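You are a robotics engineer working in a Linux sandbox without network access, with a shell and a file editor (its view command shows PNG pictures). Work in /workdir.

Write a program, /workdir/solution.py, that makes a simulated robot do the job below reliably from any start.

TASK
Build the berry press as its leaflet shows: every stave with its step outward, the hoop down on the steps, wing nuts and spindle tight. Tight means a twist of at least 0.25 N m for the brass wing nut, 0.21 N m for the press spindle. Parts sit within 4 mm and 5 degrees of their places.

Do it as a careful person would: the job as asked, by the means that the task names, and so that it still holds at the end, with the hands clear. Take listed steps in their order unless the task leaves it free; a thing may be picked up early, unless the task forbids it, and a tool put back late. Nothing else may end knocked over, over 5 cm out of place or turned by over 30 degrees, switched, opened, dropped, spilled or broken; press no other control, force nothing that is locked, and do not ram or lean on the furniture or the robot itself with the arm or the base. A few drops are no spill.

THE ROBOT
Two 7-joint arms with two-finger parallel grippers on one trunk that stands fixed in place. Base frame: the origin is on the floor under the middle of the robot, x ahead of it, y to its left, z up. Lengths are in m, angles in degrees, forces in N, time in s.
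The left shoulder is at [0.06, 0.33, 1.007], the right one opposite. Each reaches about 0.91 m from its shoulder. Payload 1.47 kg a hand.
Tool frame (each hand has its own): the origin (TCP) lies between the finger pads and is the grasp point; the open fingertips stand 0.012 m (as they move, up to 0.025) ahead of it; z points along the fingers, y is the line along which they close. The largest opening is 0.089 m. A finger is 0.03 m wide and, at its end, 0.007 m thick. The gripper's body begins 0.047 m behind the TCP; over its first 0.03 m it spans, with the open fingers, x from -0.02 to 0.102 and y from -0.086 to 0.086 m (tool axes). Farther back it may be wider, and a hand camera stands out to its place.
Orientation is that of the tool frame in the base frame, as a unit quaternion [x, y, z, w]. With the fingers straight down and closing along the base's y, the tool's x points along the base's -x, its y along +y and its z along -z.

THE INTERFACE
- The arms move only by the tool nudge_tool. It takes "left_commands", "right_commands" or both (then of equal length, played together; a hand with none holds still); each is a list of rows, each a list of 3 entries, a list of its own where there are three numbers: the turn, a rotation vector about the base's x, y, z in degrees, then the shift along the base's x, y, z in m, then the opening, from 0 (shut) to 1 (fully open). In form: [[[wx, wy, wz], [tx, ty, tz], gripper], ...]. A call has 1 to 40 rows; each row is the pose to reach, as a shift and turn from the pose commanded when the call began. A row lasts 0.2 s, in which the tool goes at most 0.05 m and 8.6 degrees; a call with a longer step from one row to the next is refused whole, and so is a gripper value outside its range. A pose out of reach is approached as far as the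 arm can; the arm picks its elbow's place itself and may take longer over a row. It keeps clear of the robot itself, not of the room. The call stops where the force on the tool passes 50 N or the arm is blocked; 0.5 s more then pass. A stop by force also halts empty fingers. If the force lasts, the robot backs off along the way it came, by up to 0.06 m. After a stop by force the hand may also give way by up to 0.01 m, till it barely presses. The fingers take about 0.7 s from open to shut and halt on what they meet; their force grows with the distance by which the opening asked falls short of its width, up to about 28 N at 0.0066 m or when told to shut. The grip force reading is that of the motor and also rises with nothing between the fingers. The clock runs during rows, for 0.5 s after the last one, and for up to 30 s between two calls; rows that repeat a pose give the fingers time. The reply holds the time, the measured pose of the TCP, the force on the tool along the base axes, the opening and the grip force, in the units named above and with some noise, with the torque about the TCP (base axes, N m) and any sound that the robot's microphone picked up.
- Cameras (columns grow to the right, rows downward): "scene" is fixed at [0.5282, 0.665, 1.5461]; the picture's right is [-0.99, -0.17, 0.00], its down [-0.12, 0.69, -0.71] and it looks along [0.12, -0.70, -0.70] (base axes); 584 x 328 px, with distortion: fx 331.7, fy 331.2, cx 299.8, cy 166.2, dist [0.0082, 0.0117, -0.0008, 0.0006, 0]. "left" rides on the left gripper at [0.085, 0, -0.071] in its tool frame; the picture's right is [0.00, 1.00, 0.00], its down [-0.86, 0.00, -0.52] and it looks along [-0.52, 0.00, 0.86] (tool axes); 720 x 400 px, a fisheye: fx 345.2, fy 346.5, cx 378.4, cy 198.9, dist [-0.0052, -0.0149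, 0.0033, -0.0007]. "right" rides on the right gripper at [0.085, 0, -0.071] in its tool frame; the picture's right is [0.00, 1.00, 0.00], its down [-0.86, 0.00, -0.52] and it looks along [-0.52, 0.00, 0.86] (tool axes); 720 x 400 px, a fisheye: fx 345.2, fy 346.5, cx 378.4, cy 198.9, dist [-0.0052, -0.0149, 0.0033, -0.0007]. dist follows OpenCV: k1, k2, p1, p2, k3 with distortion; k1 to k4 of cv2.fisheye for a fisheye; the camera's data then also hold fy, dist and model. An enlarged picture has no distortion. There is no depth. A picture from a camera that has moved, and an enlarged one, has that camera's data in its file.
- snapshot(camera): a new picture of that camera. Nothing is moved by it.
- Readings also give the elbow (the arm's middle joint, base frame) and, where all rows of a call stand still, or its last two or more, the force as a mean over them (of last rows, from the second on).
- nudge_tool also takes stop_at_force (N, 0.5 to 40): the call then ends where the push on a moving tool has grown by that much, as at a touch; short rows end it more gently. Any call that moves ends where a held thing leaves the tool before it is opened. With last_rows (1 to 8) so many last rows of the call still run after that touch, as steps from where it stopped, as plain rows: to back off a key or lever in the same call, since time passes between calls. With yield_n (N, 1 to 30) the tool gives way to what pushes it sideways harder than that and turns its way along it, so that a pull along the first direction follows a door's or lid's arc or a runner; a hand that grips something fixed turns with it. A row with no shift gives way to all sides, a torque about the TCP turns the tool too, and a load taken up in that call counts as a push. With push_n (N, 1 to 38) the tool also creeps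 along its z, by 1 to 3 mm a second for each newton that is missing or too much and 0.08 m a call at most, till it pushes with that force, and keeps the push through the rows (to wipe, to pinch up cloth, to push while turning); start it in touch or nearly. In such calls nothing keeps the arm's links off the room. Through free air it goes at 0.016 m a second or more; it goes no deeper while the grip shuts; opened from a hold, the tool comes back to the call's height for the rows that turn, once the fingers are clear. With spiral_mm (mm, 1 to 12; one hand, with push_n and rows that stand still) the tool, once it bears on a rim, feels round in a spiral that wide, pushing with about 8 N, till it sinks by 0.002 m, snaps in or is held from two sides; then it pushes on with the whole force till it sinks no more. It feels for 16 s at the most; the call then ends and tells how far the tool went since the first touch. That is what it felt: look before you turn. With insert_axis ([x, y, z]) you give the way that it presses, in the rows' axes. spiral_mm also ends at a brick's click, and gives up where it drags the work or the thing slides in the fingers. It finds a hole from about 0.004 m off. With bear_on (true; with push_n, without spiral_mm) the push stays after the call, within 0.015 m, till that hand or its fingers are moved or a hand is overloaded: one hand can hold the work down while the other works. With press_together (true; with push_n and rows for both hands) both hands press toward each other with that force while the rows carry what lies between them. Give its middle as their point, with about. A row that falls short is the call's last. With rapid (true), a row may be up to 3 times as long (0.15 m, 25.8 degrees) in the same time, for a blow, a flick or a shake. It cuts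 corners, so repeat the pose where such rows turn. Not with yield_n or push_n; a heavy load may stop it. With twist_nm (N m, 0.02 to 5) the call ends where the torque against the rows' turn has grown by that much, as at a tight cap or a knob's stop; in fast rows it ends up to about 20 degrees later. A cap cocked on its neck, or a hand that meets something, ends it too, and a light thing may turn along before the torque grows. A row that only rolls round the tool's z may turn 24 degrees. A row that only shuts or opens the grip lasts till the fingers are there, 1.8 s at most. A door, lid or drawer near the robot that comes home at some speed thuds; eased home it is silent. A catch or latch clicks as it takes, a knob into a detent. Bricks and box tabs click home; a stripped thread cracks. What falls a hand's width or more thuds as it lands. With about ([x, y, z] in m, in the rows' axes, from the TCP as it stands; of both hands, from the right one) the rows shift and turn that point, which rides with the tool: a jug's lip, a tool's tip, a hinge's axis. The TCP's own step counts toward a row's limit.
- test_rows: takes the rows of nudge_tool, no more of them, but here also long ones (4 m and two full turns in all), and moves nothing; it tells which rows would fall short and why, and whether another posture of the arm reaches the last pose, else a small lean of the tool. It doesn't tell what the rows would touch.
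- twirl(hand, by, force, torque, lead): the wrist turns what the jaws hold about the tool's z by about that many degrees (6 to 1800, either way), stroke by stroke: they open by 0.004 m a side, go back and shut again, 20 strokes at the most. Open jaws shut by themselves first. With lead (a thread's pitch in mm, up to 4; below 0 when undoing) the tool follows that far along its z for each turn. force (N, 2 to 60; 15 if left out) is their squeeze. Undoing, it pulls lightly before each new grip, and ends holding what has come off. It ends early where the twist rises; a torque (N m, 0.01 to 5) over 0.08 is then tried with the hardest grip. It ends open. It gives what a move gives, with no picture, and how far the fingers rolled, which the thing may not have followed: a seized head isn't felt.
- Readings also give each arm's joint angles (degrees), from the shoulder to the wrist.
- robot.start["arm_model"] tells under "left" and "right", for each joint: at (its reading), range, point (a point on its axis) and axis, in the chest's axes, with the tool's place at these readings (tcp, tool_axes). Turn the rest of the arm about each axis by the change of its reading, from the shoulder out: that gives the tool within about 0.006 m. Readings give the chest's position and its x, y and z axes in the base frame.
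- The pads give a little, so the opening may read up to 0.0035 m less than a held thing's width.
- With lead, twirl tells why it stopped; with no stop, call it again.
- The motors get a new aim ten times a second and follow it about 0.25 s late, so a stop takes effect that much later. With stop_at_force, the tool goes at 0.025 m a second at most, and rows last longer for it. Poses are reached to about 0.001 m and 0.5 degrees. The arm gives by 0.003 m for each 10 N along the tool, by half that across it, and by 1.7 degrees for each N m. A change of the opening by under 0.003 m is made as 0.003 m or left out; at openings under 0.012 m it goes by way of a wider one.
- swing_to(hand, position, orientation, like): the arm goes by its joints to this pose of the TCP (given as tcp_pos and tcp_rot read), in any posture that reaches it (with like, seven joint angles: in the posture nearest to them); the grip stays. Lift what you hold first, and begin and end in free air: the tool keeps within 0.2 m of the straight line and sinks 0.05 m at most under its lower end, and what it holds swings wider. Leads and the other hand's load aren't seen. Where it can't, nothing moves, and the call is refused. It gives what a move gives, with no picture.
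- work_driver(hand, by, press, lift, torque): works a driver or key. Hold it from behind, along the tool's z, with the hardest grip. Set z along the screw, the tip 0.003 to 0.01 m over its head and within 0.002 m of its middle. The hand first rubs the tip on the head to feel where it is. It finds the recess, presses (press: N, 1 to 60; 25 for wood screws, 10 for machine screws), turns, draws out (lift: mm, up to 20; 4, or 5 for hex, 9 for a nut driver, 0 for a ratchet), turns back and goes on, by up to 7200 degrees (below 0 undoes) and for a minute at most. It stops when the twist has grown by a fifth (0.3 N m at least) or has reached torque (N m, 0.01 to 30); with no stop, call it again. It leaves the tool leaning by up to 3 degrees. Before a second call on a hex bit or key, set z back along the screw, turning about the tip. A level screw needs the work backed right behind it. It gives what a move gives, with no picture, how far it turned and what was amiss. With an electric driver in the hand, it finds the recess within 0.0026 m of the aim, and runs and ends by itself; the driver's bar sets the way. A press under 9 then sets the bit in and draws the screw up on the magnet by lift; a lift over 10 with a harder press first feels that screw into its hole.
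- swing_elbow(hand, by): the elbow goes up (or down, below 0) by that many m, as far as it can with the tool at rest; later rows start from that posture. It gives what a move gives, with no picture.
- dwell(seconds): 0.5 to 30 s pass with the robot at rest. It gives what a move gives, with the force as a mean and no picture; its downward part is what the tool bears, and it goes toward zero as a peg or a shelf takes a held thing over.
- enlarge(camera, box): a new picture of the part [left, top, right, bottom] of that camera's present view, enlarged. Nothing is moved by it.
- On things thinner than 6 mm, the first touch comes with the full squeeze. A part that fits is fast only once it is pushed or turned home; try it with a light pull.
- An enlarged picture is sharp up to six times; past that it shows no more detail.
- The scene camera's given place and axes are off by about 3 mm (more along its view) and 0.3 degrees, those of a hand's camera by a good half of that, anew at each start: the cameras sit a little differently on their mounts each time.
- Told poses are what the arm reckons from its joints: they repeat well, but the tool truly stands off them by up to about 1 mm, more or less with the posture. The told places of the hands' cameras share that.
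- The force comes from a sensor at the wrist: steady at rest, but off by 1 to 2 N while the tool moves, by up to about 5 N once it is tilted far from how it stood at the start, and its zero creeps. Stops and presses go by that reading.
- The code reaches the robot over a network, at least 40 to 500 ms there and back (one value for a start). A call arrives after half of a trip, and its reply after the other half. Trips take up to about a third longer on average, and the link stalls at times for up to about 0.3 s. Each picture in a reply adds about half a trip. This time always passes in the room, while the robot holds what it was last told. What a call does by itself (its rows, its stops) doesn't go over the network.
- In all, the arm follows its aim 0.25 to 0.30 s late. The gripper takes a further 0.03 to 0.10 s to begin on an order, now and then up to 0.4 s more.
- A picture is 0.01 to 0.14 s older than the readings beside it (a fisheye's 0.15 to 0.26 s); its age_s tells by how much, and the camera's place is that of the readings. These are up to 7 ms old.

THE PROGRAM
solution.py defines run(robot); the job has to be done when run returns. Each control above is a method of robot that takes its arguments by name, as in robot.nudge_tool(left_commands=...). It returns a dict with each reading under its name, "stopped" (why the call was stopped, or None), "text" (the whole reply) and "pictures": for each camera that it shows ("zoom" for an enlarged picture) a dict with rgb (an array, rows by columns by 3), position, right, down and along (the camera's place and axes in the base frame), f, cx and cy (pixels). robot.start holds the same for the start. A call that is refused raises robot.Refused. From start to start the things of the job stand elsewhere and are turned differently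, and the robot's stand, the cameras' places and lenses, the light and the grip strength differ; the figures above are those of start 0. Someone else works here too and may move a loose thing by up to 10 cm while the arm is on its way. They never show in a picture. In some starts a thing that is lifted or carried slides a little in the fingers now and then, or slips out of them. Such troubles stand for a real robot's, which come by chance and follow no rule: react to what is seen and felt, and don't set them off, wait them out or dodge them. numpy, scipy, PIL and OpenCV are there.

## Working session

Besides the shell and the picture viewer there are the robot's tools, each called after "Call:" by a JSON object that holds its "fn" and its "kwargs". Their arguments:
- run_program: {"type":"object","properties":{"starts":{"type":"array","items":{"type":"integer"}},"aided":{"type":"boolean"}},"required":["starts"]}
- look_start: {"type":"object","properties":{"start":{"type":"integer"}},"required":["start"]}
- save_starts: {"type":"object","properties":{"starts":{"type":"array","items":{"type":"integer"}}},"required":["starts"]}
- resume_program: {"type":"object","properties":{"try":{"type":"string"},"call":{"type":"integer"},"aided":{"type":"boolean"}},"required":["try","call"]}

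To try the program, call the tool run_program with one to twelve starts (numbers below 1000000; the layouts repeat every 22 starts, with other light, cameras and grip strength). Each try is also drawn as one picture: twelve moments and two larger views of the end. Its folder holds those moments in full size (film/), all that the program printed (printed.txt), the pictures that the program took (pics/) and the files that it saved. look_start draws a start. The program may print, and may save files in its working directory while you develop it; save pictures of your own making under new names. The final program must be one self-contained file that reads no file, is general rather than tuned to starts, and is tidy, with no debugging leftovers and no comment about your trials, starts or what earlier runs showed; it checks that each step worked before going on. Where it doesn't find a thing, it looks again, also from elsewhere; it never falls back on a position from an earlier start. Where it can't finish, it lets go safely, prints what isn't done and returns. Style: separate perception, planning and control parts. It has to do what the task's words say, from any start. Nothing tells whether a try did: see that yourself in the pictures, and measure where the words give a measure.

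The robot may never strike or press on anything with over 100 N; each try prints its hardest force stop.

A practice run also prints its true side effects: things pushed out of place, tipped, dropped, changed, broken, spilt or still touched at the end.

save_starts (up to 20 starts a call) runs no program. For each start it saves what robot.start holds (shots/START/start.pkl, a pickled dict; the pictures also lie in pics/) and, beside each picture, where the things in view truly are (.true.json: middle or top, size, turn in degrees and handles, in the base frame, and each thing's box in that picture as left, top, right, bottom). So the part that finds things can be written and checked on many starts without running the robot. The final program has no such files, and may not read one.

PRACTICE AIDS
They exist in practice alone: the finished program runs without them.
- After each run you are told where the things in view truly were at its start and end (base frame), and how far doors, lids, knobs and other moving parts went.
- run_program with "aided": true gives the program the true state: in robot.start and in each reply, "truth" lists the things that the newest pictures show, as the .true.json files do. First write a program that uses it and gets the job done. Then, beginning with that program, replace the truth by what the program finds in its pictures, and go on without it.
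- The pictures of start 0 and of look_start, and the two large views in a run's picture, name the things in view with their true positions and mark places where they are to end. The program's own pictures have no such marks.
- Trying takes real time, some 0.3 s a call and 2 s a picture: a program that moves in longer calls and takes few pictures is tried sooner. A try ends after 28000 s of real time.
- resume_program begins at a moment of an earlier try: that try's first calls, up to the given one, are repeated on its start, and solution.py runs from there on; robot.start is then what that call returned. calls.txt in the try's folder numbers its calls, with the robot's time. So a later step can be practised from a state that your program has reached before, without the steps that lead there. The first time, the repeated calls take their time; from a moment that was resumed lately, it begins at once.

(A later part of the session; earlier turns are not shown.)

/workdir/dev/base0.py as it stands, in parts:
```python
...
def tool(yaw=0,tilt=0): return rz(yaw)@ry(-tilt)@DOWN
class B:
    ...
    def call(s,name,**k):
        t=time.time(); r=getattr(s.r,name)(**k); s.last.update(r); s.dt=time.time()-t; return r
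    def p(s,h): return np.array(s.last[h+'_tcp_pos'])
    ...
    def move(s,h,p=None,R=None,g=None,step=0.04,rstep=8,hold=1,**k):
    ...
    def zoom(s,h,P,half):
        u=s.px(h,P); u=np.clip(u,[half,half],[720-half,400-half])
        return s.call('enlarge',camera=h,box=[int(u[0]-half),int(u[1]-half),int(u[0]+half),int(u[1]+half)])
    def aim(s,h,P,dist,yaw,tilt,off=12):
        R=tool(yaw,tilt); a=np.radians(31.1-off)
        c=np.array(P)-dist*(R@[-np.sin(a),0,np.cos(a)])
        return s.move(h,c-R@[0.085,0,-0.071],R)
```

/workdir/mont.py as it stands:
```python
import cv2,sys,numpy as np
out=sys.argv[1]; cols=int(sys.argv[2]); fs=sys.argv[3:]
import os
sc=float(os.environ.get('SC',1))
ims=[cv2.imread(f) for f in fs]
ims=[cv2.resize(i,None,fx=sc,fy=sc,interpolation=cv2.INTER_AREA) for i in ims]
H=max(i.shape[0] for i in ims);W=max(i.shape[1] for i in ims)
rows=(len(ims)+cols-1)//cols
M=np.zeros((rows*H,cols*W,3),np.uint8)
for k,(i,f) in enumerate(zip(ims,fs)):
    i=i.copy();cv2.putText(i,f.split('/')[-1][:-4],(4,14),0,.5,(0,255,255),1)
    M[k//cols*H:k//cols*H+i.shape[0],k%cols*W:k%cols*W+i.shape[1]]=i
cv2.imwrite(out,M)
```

View /workdir/tmp/m.png

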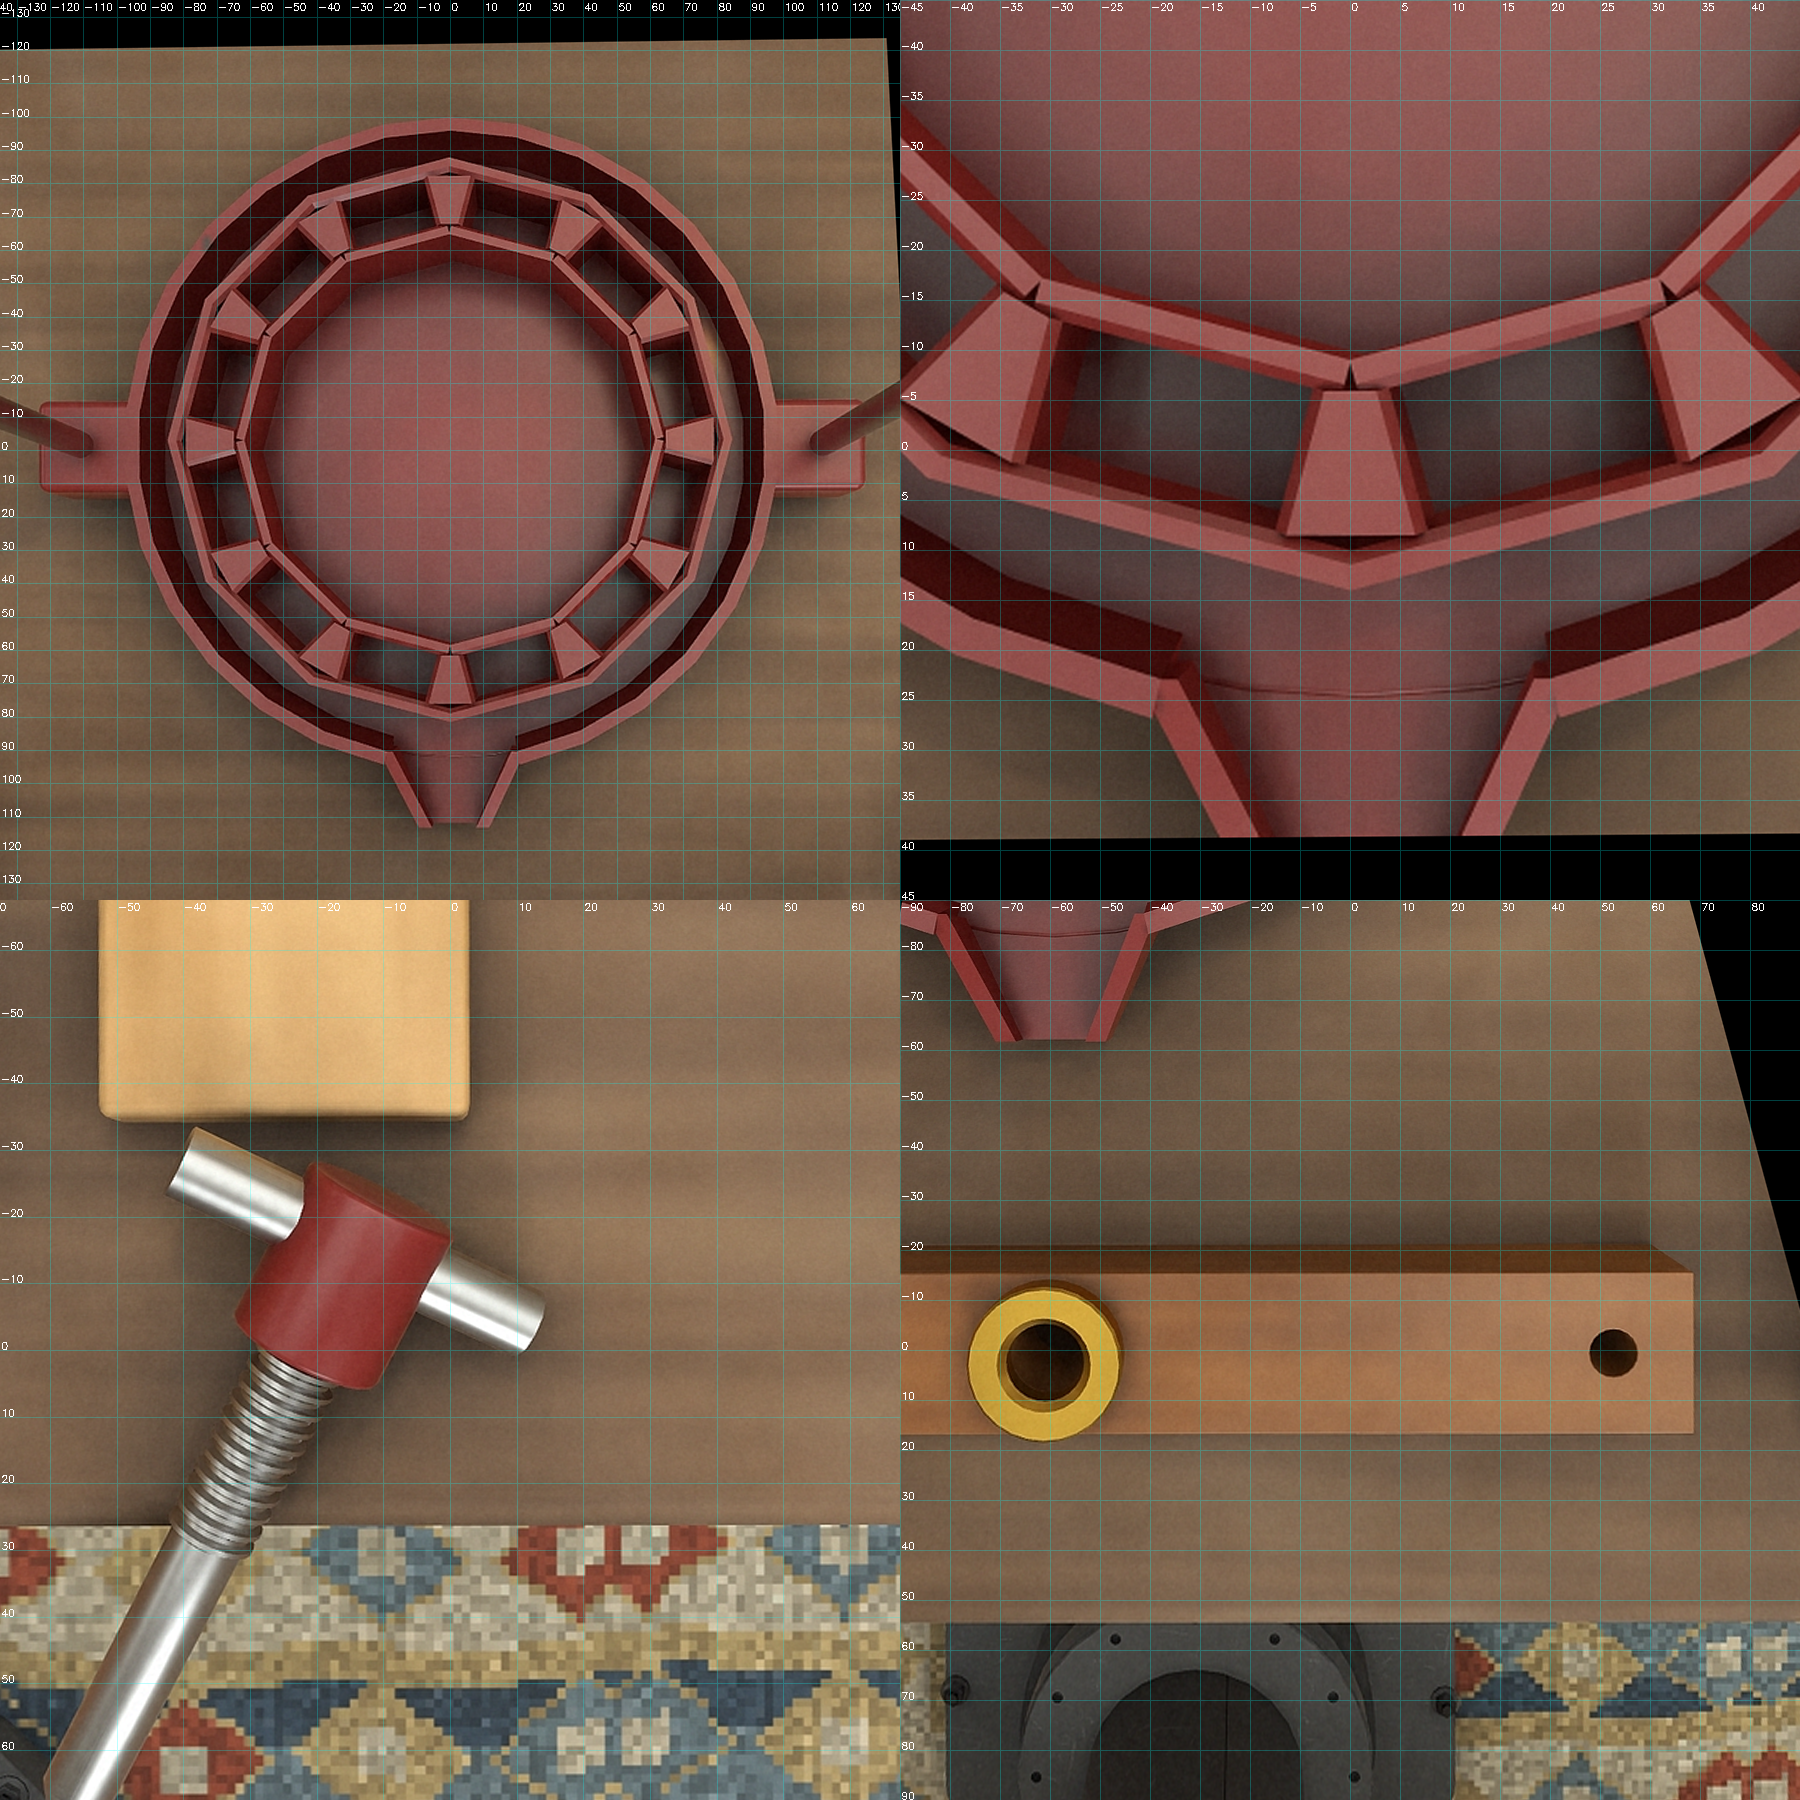

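Call:
{"fn": "save_starts", "kwargs": {"starts": [23,45,67,38,60,82]}}

```text
shots/23: start.pkl, pics/000_scene.true.json, pics/000_right.true.json, pics/000_left.true.json
shots/45: start.pkl, pics/000_scene.true.json, pics/000_right.true.json, pics/000_left.true.json
shots/67: start.pkl, pics/000_scene.true.json, pics/000_right.true.json, pics/000_left.true.json
shots/38: start.pkl, pics/000_scene.true.json, pics/000_right.true.json, pics/000_left.true.json
shots/60: start.pkl, pics/000_scene.true.json, pics/000_right.true.json, pics/000_left.true.json
shots/82: start.pkl, pics/000_scene.true.json, pics/000_right.true.json, pics/000_left.true.json
```

```bash
cd /workdir && python3 -c "
import cv2,numpy as np
r=[np.hstack([cv2.resize(cv2.imread(f'shots/{s}/pics/000_scene.png')[60:,180:520],None,fx=1.3,fy=1.3) for s in ss]) for ss in ([1,23,45,67],[16,38,60,82])]
cv2.imwrite('tmp/m.png',np.vstack(r))"
cat dev/base0.py > solution.py; cat >> solution.py <<'E'
def run(robot):
    b=B(robot)
    b.move('left',[0.45,0.3,1.05],tool(60,0))
    b.aim('left',[0.765,0.245,0.748],0.27,20,5);b.zoom('left',[0.765,0.245,0.748],130);b.zoom('left',[0.70,0.225,0.748],40)
    b.aim('left',[0.765,0.245,0.748],0.27,80,-5);b.zoom('left',[0.765,0.245,0.748],130);b.zoom('left',[0.70,0.225,0.748],40)
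    b.move('left',[0.56,0.05,0.98],tool(90,0),g=0.6)
    b.move('left',[0.56,0.0,0.768],tool(90,0))
    b.move('left',g=0,hold=3)
    b.move('left',[0.56,0.0,1.0],tool(90,0),hold=4);b.call('snapshot',camera='left')
    b.move('left',[0.5,0.3,1.0],tool(90,0),hold=4)
    c=np.array([0.7405,0,0.782]);u=np.array([np.cos(np.radians(-165)),np.sin(np.radians(-165)),0])
    b.move('right',c+0.078*u+[0,0,0.2],tool(-75,0),g=0.65)
    b.move('right',c+0.078*u+[0,0,0.04],tool(-75,0))
    b.move('right',c+0.078*u,tool(-75,0),stop_at_force=5);b.call('snapshot',camera='right')
    b.move('right',g=0,hold=3)
    b.move('right',b.p('right')+[-0.01,0,0],step=0.004,hold=3)
    b.move('right',b.p('right')+[-0.12,0,0],step=0.01,hold=3,stop_at_force=30)
    b.call('snapshot',camera='right')
    b.move('right',b.p('right')+[0,0,0.004],step=0.002,hold=3)
    b.move('right',b.p('right')+[0,0,0.006],step=0.002,hold=3)
    b.move('right',b.p('right')+[0,0,-0.01],step=0.002,hold=3)
    b.move('right',g=0.65,hold=3)
    b.move('right',b.p('right')+[0,0,0.2])
    b.call('snapshot',camera='right')
    print(' '*3000)
E
```

```text
(no output)
```

View /workdir/tmp/m.png

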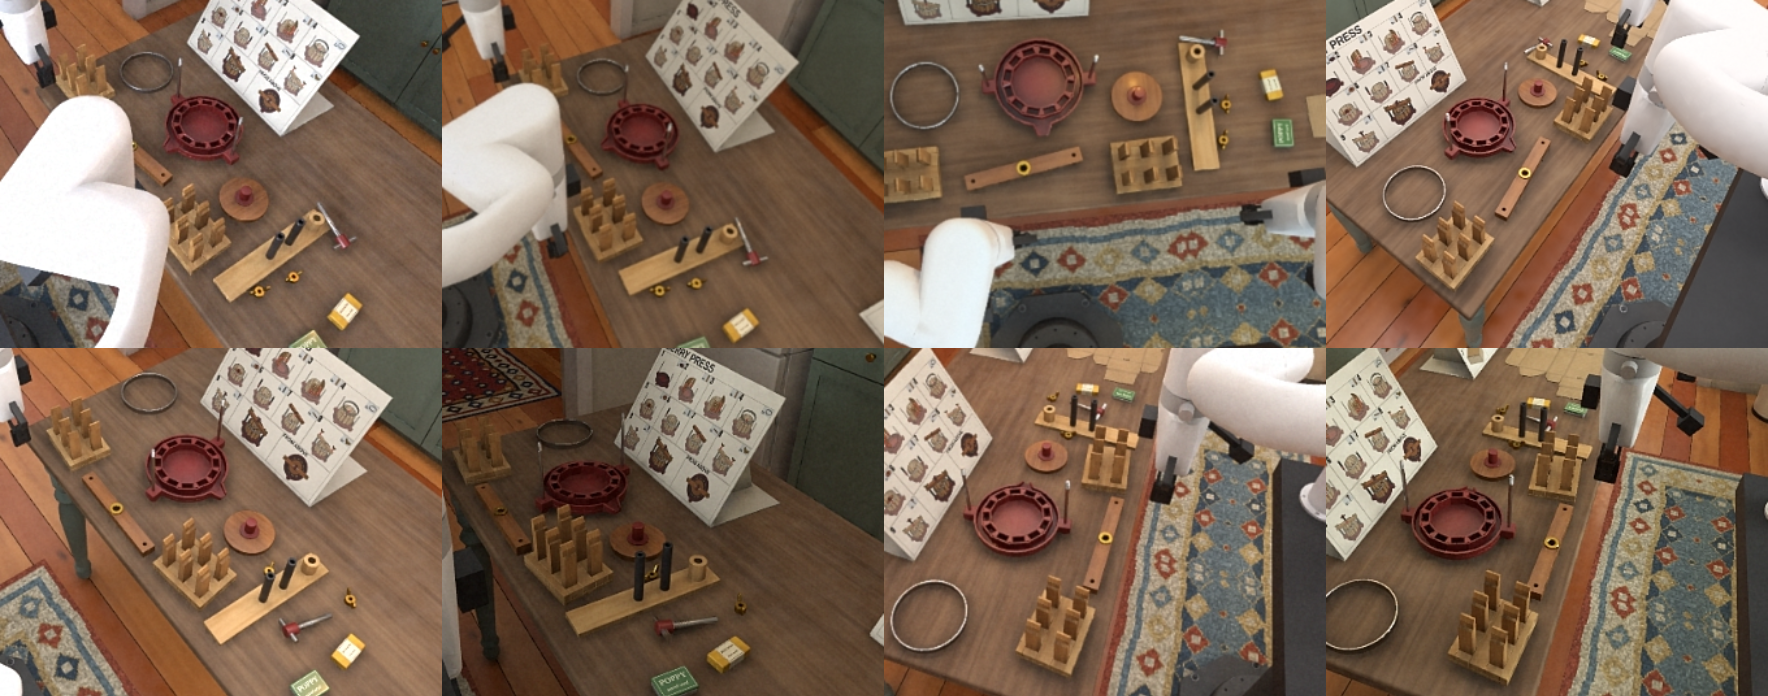

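Call:
{"fn": "run_program", "kwargs": {"starts": [15], "aided": true}}

```text
start 15: the program ran to its end; ended at 54 s after 27 calls; force stops 0; side effects: press beam is still touched; picture: runs/008_start15/film.png
truly, at the start (base frame, m): berry press pan middle [0.73, 0.0, 0.825], turned -90.0 degrees; oak stave middle [0.562, 0.283, 0.8], turned 0.0 degrees; oak stave middle [0.562, 0.235, 0.8], turned 0.0 degrees; oak stave middle [0.562, 0.187, 0.8], turned 0.0 degrees; oak stave middle [0.618, 0.283, 0.8], turned 0.0 degrees; oak stave middle [0.618, 0.235, 0.8], turned 0.0 degrees; oak stave middle [0.618, 0.187, 0.8], turned 0.0 degrees; oak stave middle [0.562, -0.187, 0.8], turned -180.0 degrees; oak stave middle [0.562, -0.235, 0.8], turned -180.0 degrees; oak stave middle [0.562, -0.283, 0.8], turned -180.0 degrees; oak stave middle [0.618, -0.187, 0.8], turned -180.0 degrees; oak stave middle [0.618, -0.235, 0.8], turned -180.0 degrees; oak stave middle [0.618, -0.283, 0.8], turned -180.0 degrees; steel hoop middle [0.765, 0.245, 0.748], turned -90.0 degrees; round pressing plate middle [0.795, -0.225, 0.766], turned 137.0 degrees; oak cross beam middle [0.56, 0.0, 0.754], turned -90.0 degrees
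truly, at the end (base frame, m): berry press pan middle [0.707, -0.005, 0.825], turned -91.0 degrees; oak stave middle [0.562, 0.283, 0.8], turned 0.0 degrees; oak stave middle [0.562, 0.235, 0.8], turned 0.0 degrees; oak stave middle [0.562, 0.187, 0.8], turned 0.0 degrees; oak stave middle [0.618, 0.283, 0.8], turned 0.0 degrees; oak stave middle [0.618, 0.235, 0.8], turned 0.0 degrees; oak stave middle [0.618, 0.187, 0.8], turned 0.0 degrees; oak stave middle [0.562, -0.187, 0.8], turned -180.0 degrees; oak stave middle [0.562, -0.235, 0.8], turned -180.0 degrees; oak stave middle [0.562, -0.283, 0.8], turned -180.0 degrees; oak stave middle [0.618, -0.187, 0.8], turned -180.0 degrees; oak stave middle [0.618, -0.235, 0.8], turned -180.0 degrees; oak stave middle [0.618, -0.283, 0.8], turned -180.0 degrees; steel hoop middle [0.765, 0.245, 0.748], turned -90.0 degrees; round pressing plate middle [0.795, -0.225, 0.766], turned 137.0 degrees; oak cross beam middle [0.5, 0.3, 0.986], turned -90.0 degrees
```

```bash
cd /workdir && cut -c1-400 runs/008_start15/printed.txt | sed 's/ q \[[^]]*\]//' | tail -n +5; cd runs/008_start15/pics; SC=0.6 python3 /workdir/mont.py /workdir/tmp/m.png 4 $(ls *.png | tail -n +4)
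```

```text
move left [0.56, 0.0, 0.768] -> [ 5.596e-01 -3.000e-04  7.675e-01] F [-0.1, 0.5, -0.1] M [-0.07, -0.01, 0.01] op 0.0528 0.0 None t 15.8 dt 1.7
move left None -> [ 0.5597 -0.      0.768 ] F [0.0, 0.7, 0.3] M [-0.02, 0.03, 0.01] op 0.0319 28.2 None t 18.0 dt 2.2
move left [0.56, 0.0, 1.0] -> [ 5.604e-01 -1.000e-04  9.997e-01] F [-0.2, 0.3, -1.6] M [-0.05, -0.03, 0.0] op 0.0319 28.1 None t 20.9 dt 3.8
move left [0.5, 0.3, 1.0] -> [0.4999 0.3    1.0004] F [0.0, 0.0, -1.6] M [0.0, 0.0, 0.0] op 0.0319 28.3 None t 24.7 dt 4.0
move right [ 0.66515779 -0.02018789  0.982     ] -> [ 0.6649 -0.0196  0.9819] F [0.0, 0.1, 0.2] M [-0.01, 0.0, 0.0] op 0.058 0.1 None t 28.2 dt 4.2
move right [ 0.66515779 -0.02018789  0.822     ] -> [ 0.6649 -0.0205  0.8214] F [0.0, -0.3, -0.4] M [0.04, 0.01, 0.0] op 0.058 0.0 None t 30.2 dt 2.4
move right [ 0.66515779 -0.02018789  0.782     ] -> [ 0.666  -0.0204  0.7854] F [-0.6, -0.4, 1.1] M [0.0, 0.05, 0.02] op 0.058 0.3 stopped in row 2 (right hand): the force on the tool changed by as much as was asked; the commanded pose now lies on the row's line, as far along as the tool got t 33.1 dt 3.3
move right None -> [ 0.6643 -0.0206  0.7912] F [-10.6, -3.7, 11.2] M [0.05, 0.19, -0.15] op 0.0405 27.9 None t 35.8 dt 3.4
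move right [ 0.6543 -0.0206  0.7912] -> [ 0.6638 -0.0207  0.7915] F [18.7, 4.5, 1.5] M [-0.03, 0.37, 0.05] op 0.0405 27.9 None t 38.0 dt 3.3
move right [ 0.5438 -0.0207  0.7915] -> [ 0.64   -0.0236  0.7919] F [-9.3, -1.8, 4.1] M [-0.12, 0.24, -0.1] op 0.0405 27.0 stopped in row 4 (right hand): the force on the tool changed by as much as was asked; the commanded pose now lies on the row's line, as far along as the tool got t 40.3 dt 4.4
move right [ 0.64   -0.0236  0.7959] -> [ 0.64   -0.0236  0.7918] F [-5.2, 0.6, -4.4] M [-0.15, 0.2, -0.14] op 0.0405 27.4 None t 43.0 dt 3.5
move right [ 0.64   -0.0236  0.7978] -> [ 0.6436 -0.0244  0.8036] F [0.0, 0.1, -0.3] M [-0.02, 0.01, 0.0] op 0.0 19.7 stopped in row 6 (right hand): the held thing left the tool; the commanded pose is now the measured one t 45.2 dt 3.1
move right [ 0.6436 -0.0244  0.7936] -> [ 0.6444 -0.0237  0.8022] F [-4.1, -0.9, 11.3] M [-0.14, 0.06, -0.08] op 0.0 20.5 None t 48.0 dt 3.9
move right None -> [ 0.6446 -0.0239  0.8018] F [-0.2, 0.0, 0.2] M [0.0, -0.03, 0.0] op 0.058 0.0 None t 50.6 dt 3.3
move right [ 0.6446 -0.0239  1.0018] -> [ 0.6432 -0.0242  0.9942] F [-0.2, 0.1, -0.2] M [-0.01, -0.02, 0.0] op 0.058 0.1 None t 52.9 dt 2.7
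                                                                                                                                                                                                                                                                                                                                                                                                                
```

View /workdir/tmp/m.png

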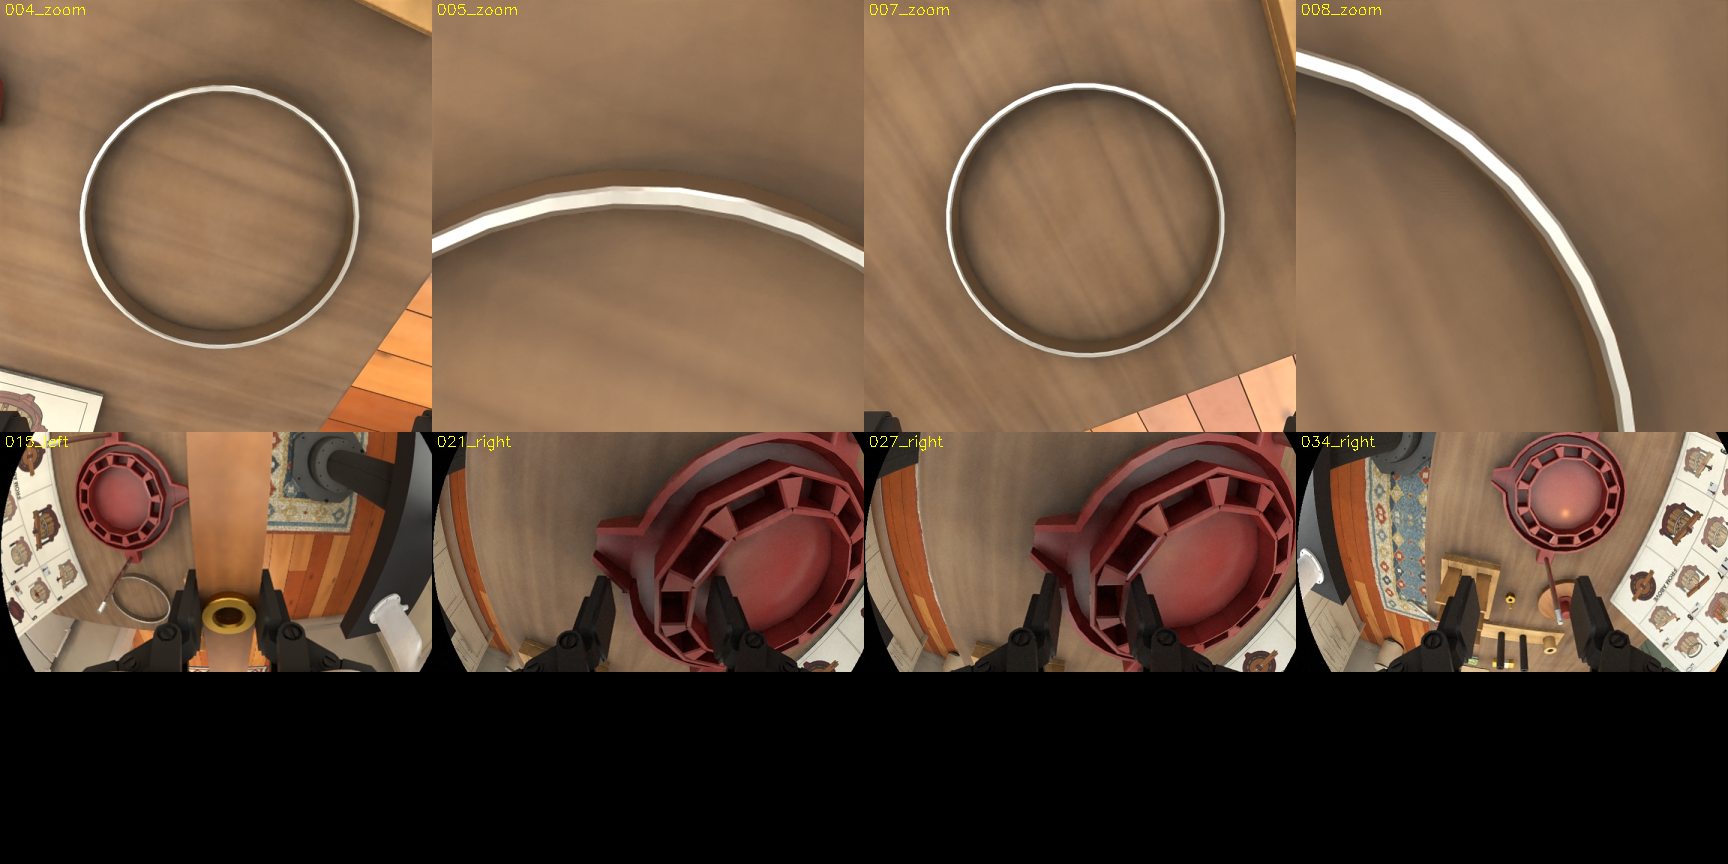

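```bash
cd /workdir && grep -o "^move [a-z]*\|-> \[[^]]*\]\| q \[[^]]*\]" runs/006_start15/printed.txt | paste - - - | head -28 | cut -c6-; cat dev/base0.py > solution.py; cat >> solution.py <<'E'
def both(b,L,R_,n):
    cmds={}
    for h,(p,R) in (('left',L),('right',R_)):
        d=np.array(p)-b.p(h); w=Rot.from_matrix(R@b.R(h).T).as_rotvec(degrees=True)
        cmds[h+'_commands']=[[list(w*i/n),list(d*i/n),1] for i in list(range(1,n+1))+[n,n]]
    r=b.call('nudge_tool',**cmds); print(r['stopped'],r['left_joint angles'],r['right_joint angles'],r['left_elbow'],r['right_elbow'],b.dt)
def cam(c,yaw,tilt):
    R=tool(yaw,tilt); return np.array(c)-R@[0.085,0,-0.071],R
def run(robot):
    b=B(robot)
    both(b,([0.48,0.3,1.08],tool(90,0)),([0.48,-0.35,1.08],tool(-90,0)),12)
    both(b,cam([0.69,0.33,1.16],180,-25),cam([0.69,-0.13,1.16],-180,-25),12)
    for h in ('left','right'):
        b.call('snapshot',camera=h); b.call('enlarge',camera=h,box=[178,0,578,400])
    both(b,cam([0.69,0.08,1.16],180,-25),cam([0.69,-0.40,1.16],-180,-25),7)
    for h in ('left','right'):
        b.call('snapshot',camera=h); b.call('enlarge',camera=h,box=[178,0,578,400])
    print(time.time(),' '*3000)
E
```

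```text
left	-> [0.4201 0.3003 1.0799]	 q [14.8, -23.0, -7.9, 120.7, -3.3, 82.1, -142.0]
right	-> [6.5990e-01 9.0000e-04 1.0591e+00]	 q [75.2, 34.3, -58.3, 82.2, 18.8, 51.3, -159.3]
right	-> [ 0.6586 -0.0297  0.9879]	 q [35.3, 28.0, -10.8, 81.0, 4.1, 56.3, -175.2]
right	-> [0.6903 0.0186 0.9683]	 q [34.7, 63.1, -14.4, 22.0, 4.6, 89.2, -126.5]
right	-> [5.7470e-01 4.0000e-04 1.0372e+00]	 q [54.9, 9.3, -18.4, 104.0, -21.4, 44.7, -130.4]
right	-> [ 0.6009 -0.0502  0.9993]	 q [45.4, 29.5, -25.6, 74.4, 12.6, 78.9, -69.6]
right	-> [ 0.6396 -0.0205  0.9704]	 q [69.2, 28.7, -45.5, 96.1, 11.1, 41.1, 24.2]
right	-> [ 0.5496 -0.0399  0.8999]	 q [62.7, 27.2, -38.1, 98.4, 18.6, 60.8, 18.5]
right	-> [ 0.5502 -0.0999  1.0002]	 q [50.1, 14.0, -28.3, 95.9, 6.8, 71.5, -69.7]
right	-> [ 0.59   -0.1751  0.9645]	 q [51.1, 25.7, -34.5, 88.9, -4.7, 76.2, -70.0]
right	-> [ 0.5373 -0.182   0.9575]	 q [56.9, 1.0, -31.1, 121.7, -29.6, 52.7, -92.0]
right	-> [ 0.506  -0.2358  0.9314]	 q [50.8, -18.7, -42.1, 149.4, -61.8, 18.0, -118.0]
right	-> [ 0.5507 -0.2497  1.0005]	 q [65.2, -13.4, -50.4, 126.1, -25.2, 46.6, -141.5]
right	-> [ 0.7418 -0.2161  0.915 ]	 q [38.3, 38.2, -35.4, 86.0, 19.4, 43.5, -169.2]
right	-> [ 0.6417 -0.3681  0.9879]	 q [40.7, 21.5, -49.8, 96.7, 12.3, 61.0, -151.3]
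right	-> [ 0.68   -0.3492  0.987 ]	 q [35.2, 40.5, -52.9, 72.0, 21.8, 79.9, -102.9]
right	-> [ 0.5728 -0.4004  0.9522]	 q [70.5, 28.2, -88.0, 116.7, 37.2, 57.1, -33.9]
right	-> [ 0.4718 -0.3906  0.8786]	 q [100.7, 30.5, -109.2, 146.0, 51.8, 40.3, -46.7]
right	-> [ 0.5006 -0.4002  0.98  ]	 q [101.0, 12.8, -114.4, 120.0, 12.7, 65.8, -109.3]
right	-> [ 0.4496 -0.1489  1.0506]	 q [121.5, 33.6, -114.7, 111.8, 30.1, 84.5, -90.7]
left	-> [0.4499 0.1493 1.0798]	 q [14.0, -9.7, 9.7, 108.7, 1.9, 80.8, -66.9]
left	-> [0.4504 0.1501 1.0801]	 q [5.9, -9.9, 17.0, 108.5, 2.9, 81.1, 42.3]
left	-> [0.4497 0.1504 1.0797]	 q [0.5, -10.4, 21.8, 108.7, 3.9, 81.0, 111.4]
left	-> [0.4501 0.0782 1.1815]	 q [3.5, -16.7, 2.1, 120.2, 67.3, 79.6, 79.8]
right	-> [ 0.4497 -0.1498  1.0498]	 q [108.3, 52.4, -115.8, 110.2, 45.9, 96.2, -13.5]
right	-> [ 0.45   -0.1502  1.0498]	 q [107.9, 52.0, -115.5, 109.9, 45.8, 96.5, -13.4]
right	-> [ 0.45   -0.1502  1.0498]	 q [107.9, 52.0, -115.5, 109.9, 45.8, 96.5, -13.4]
right	-> [ 0.4501 -0.1493  1.0505]	 q [122.1, 32.8, -115.0, 112.1, 29.8, 84.0, -90.2]
```

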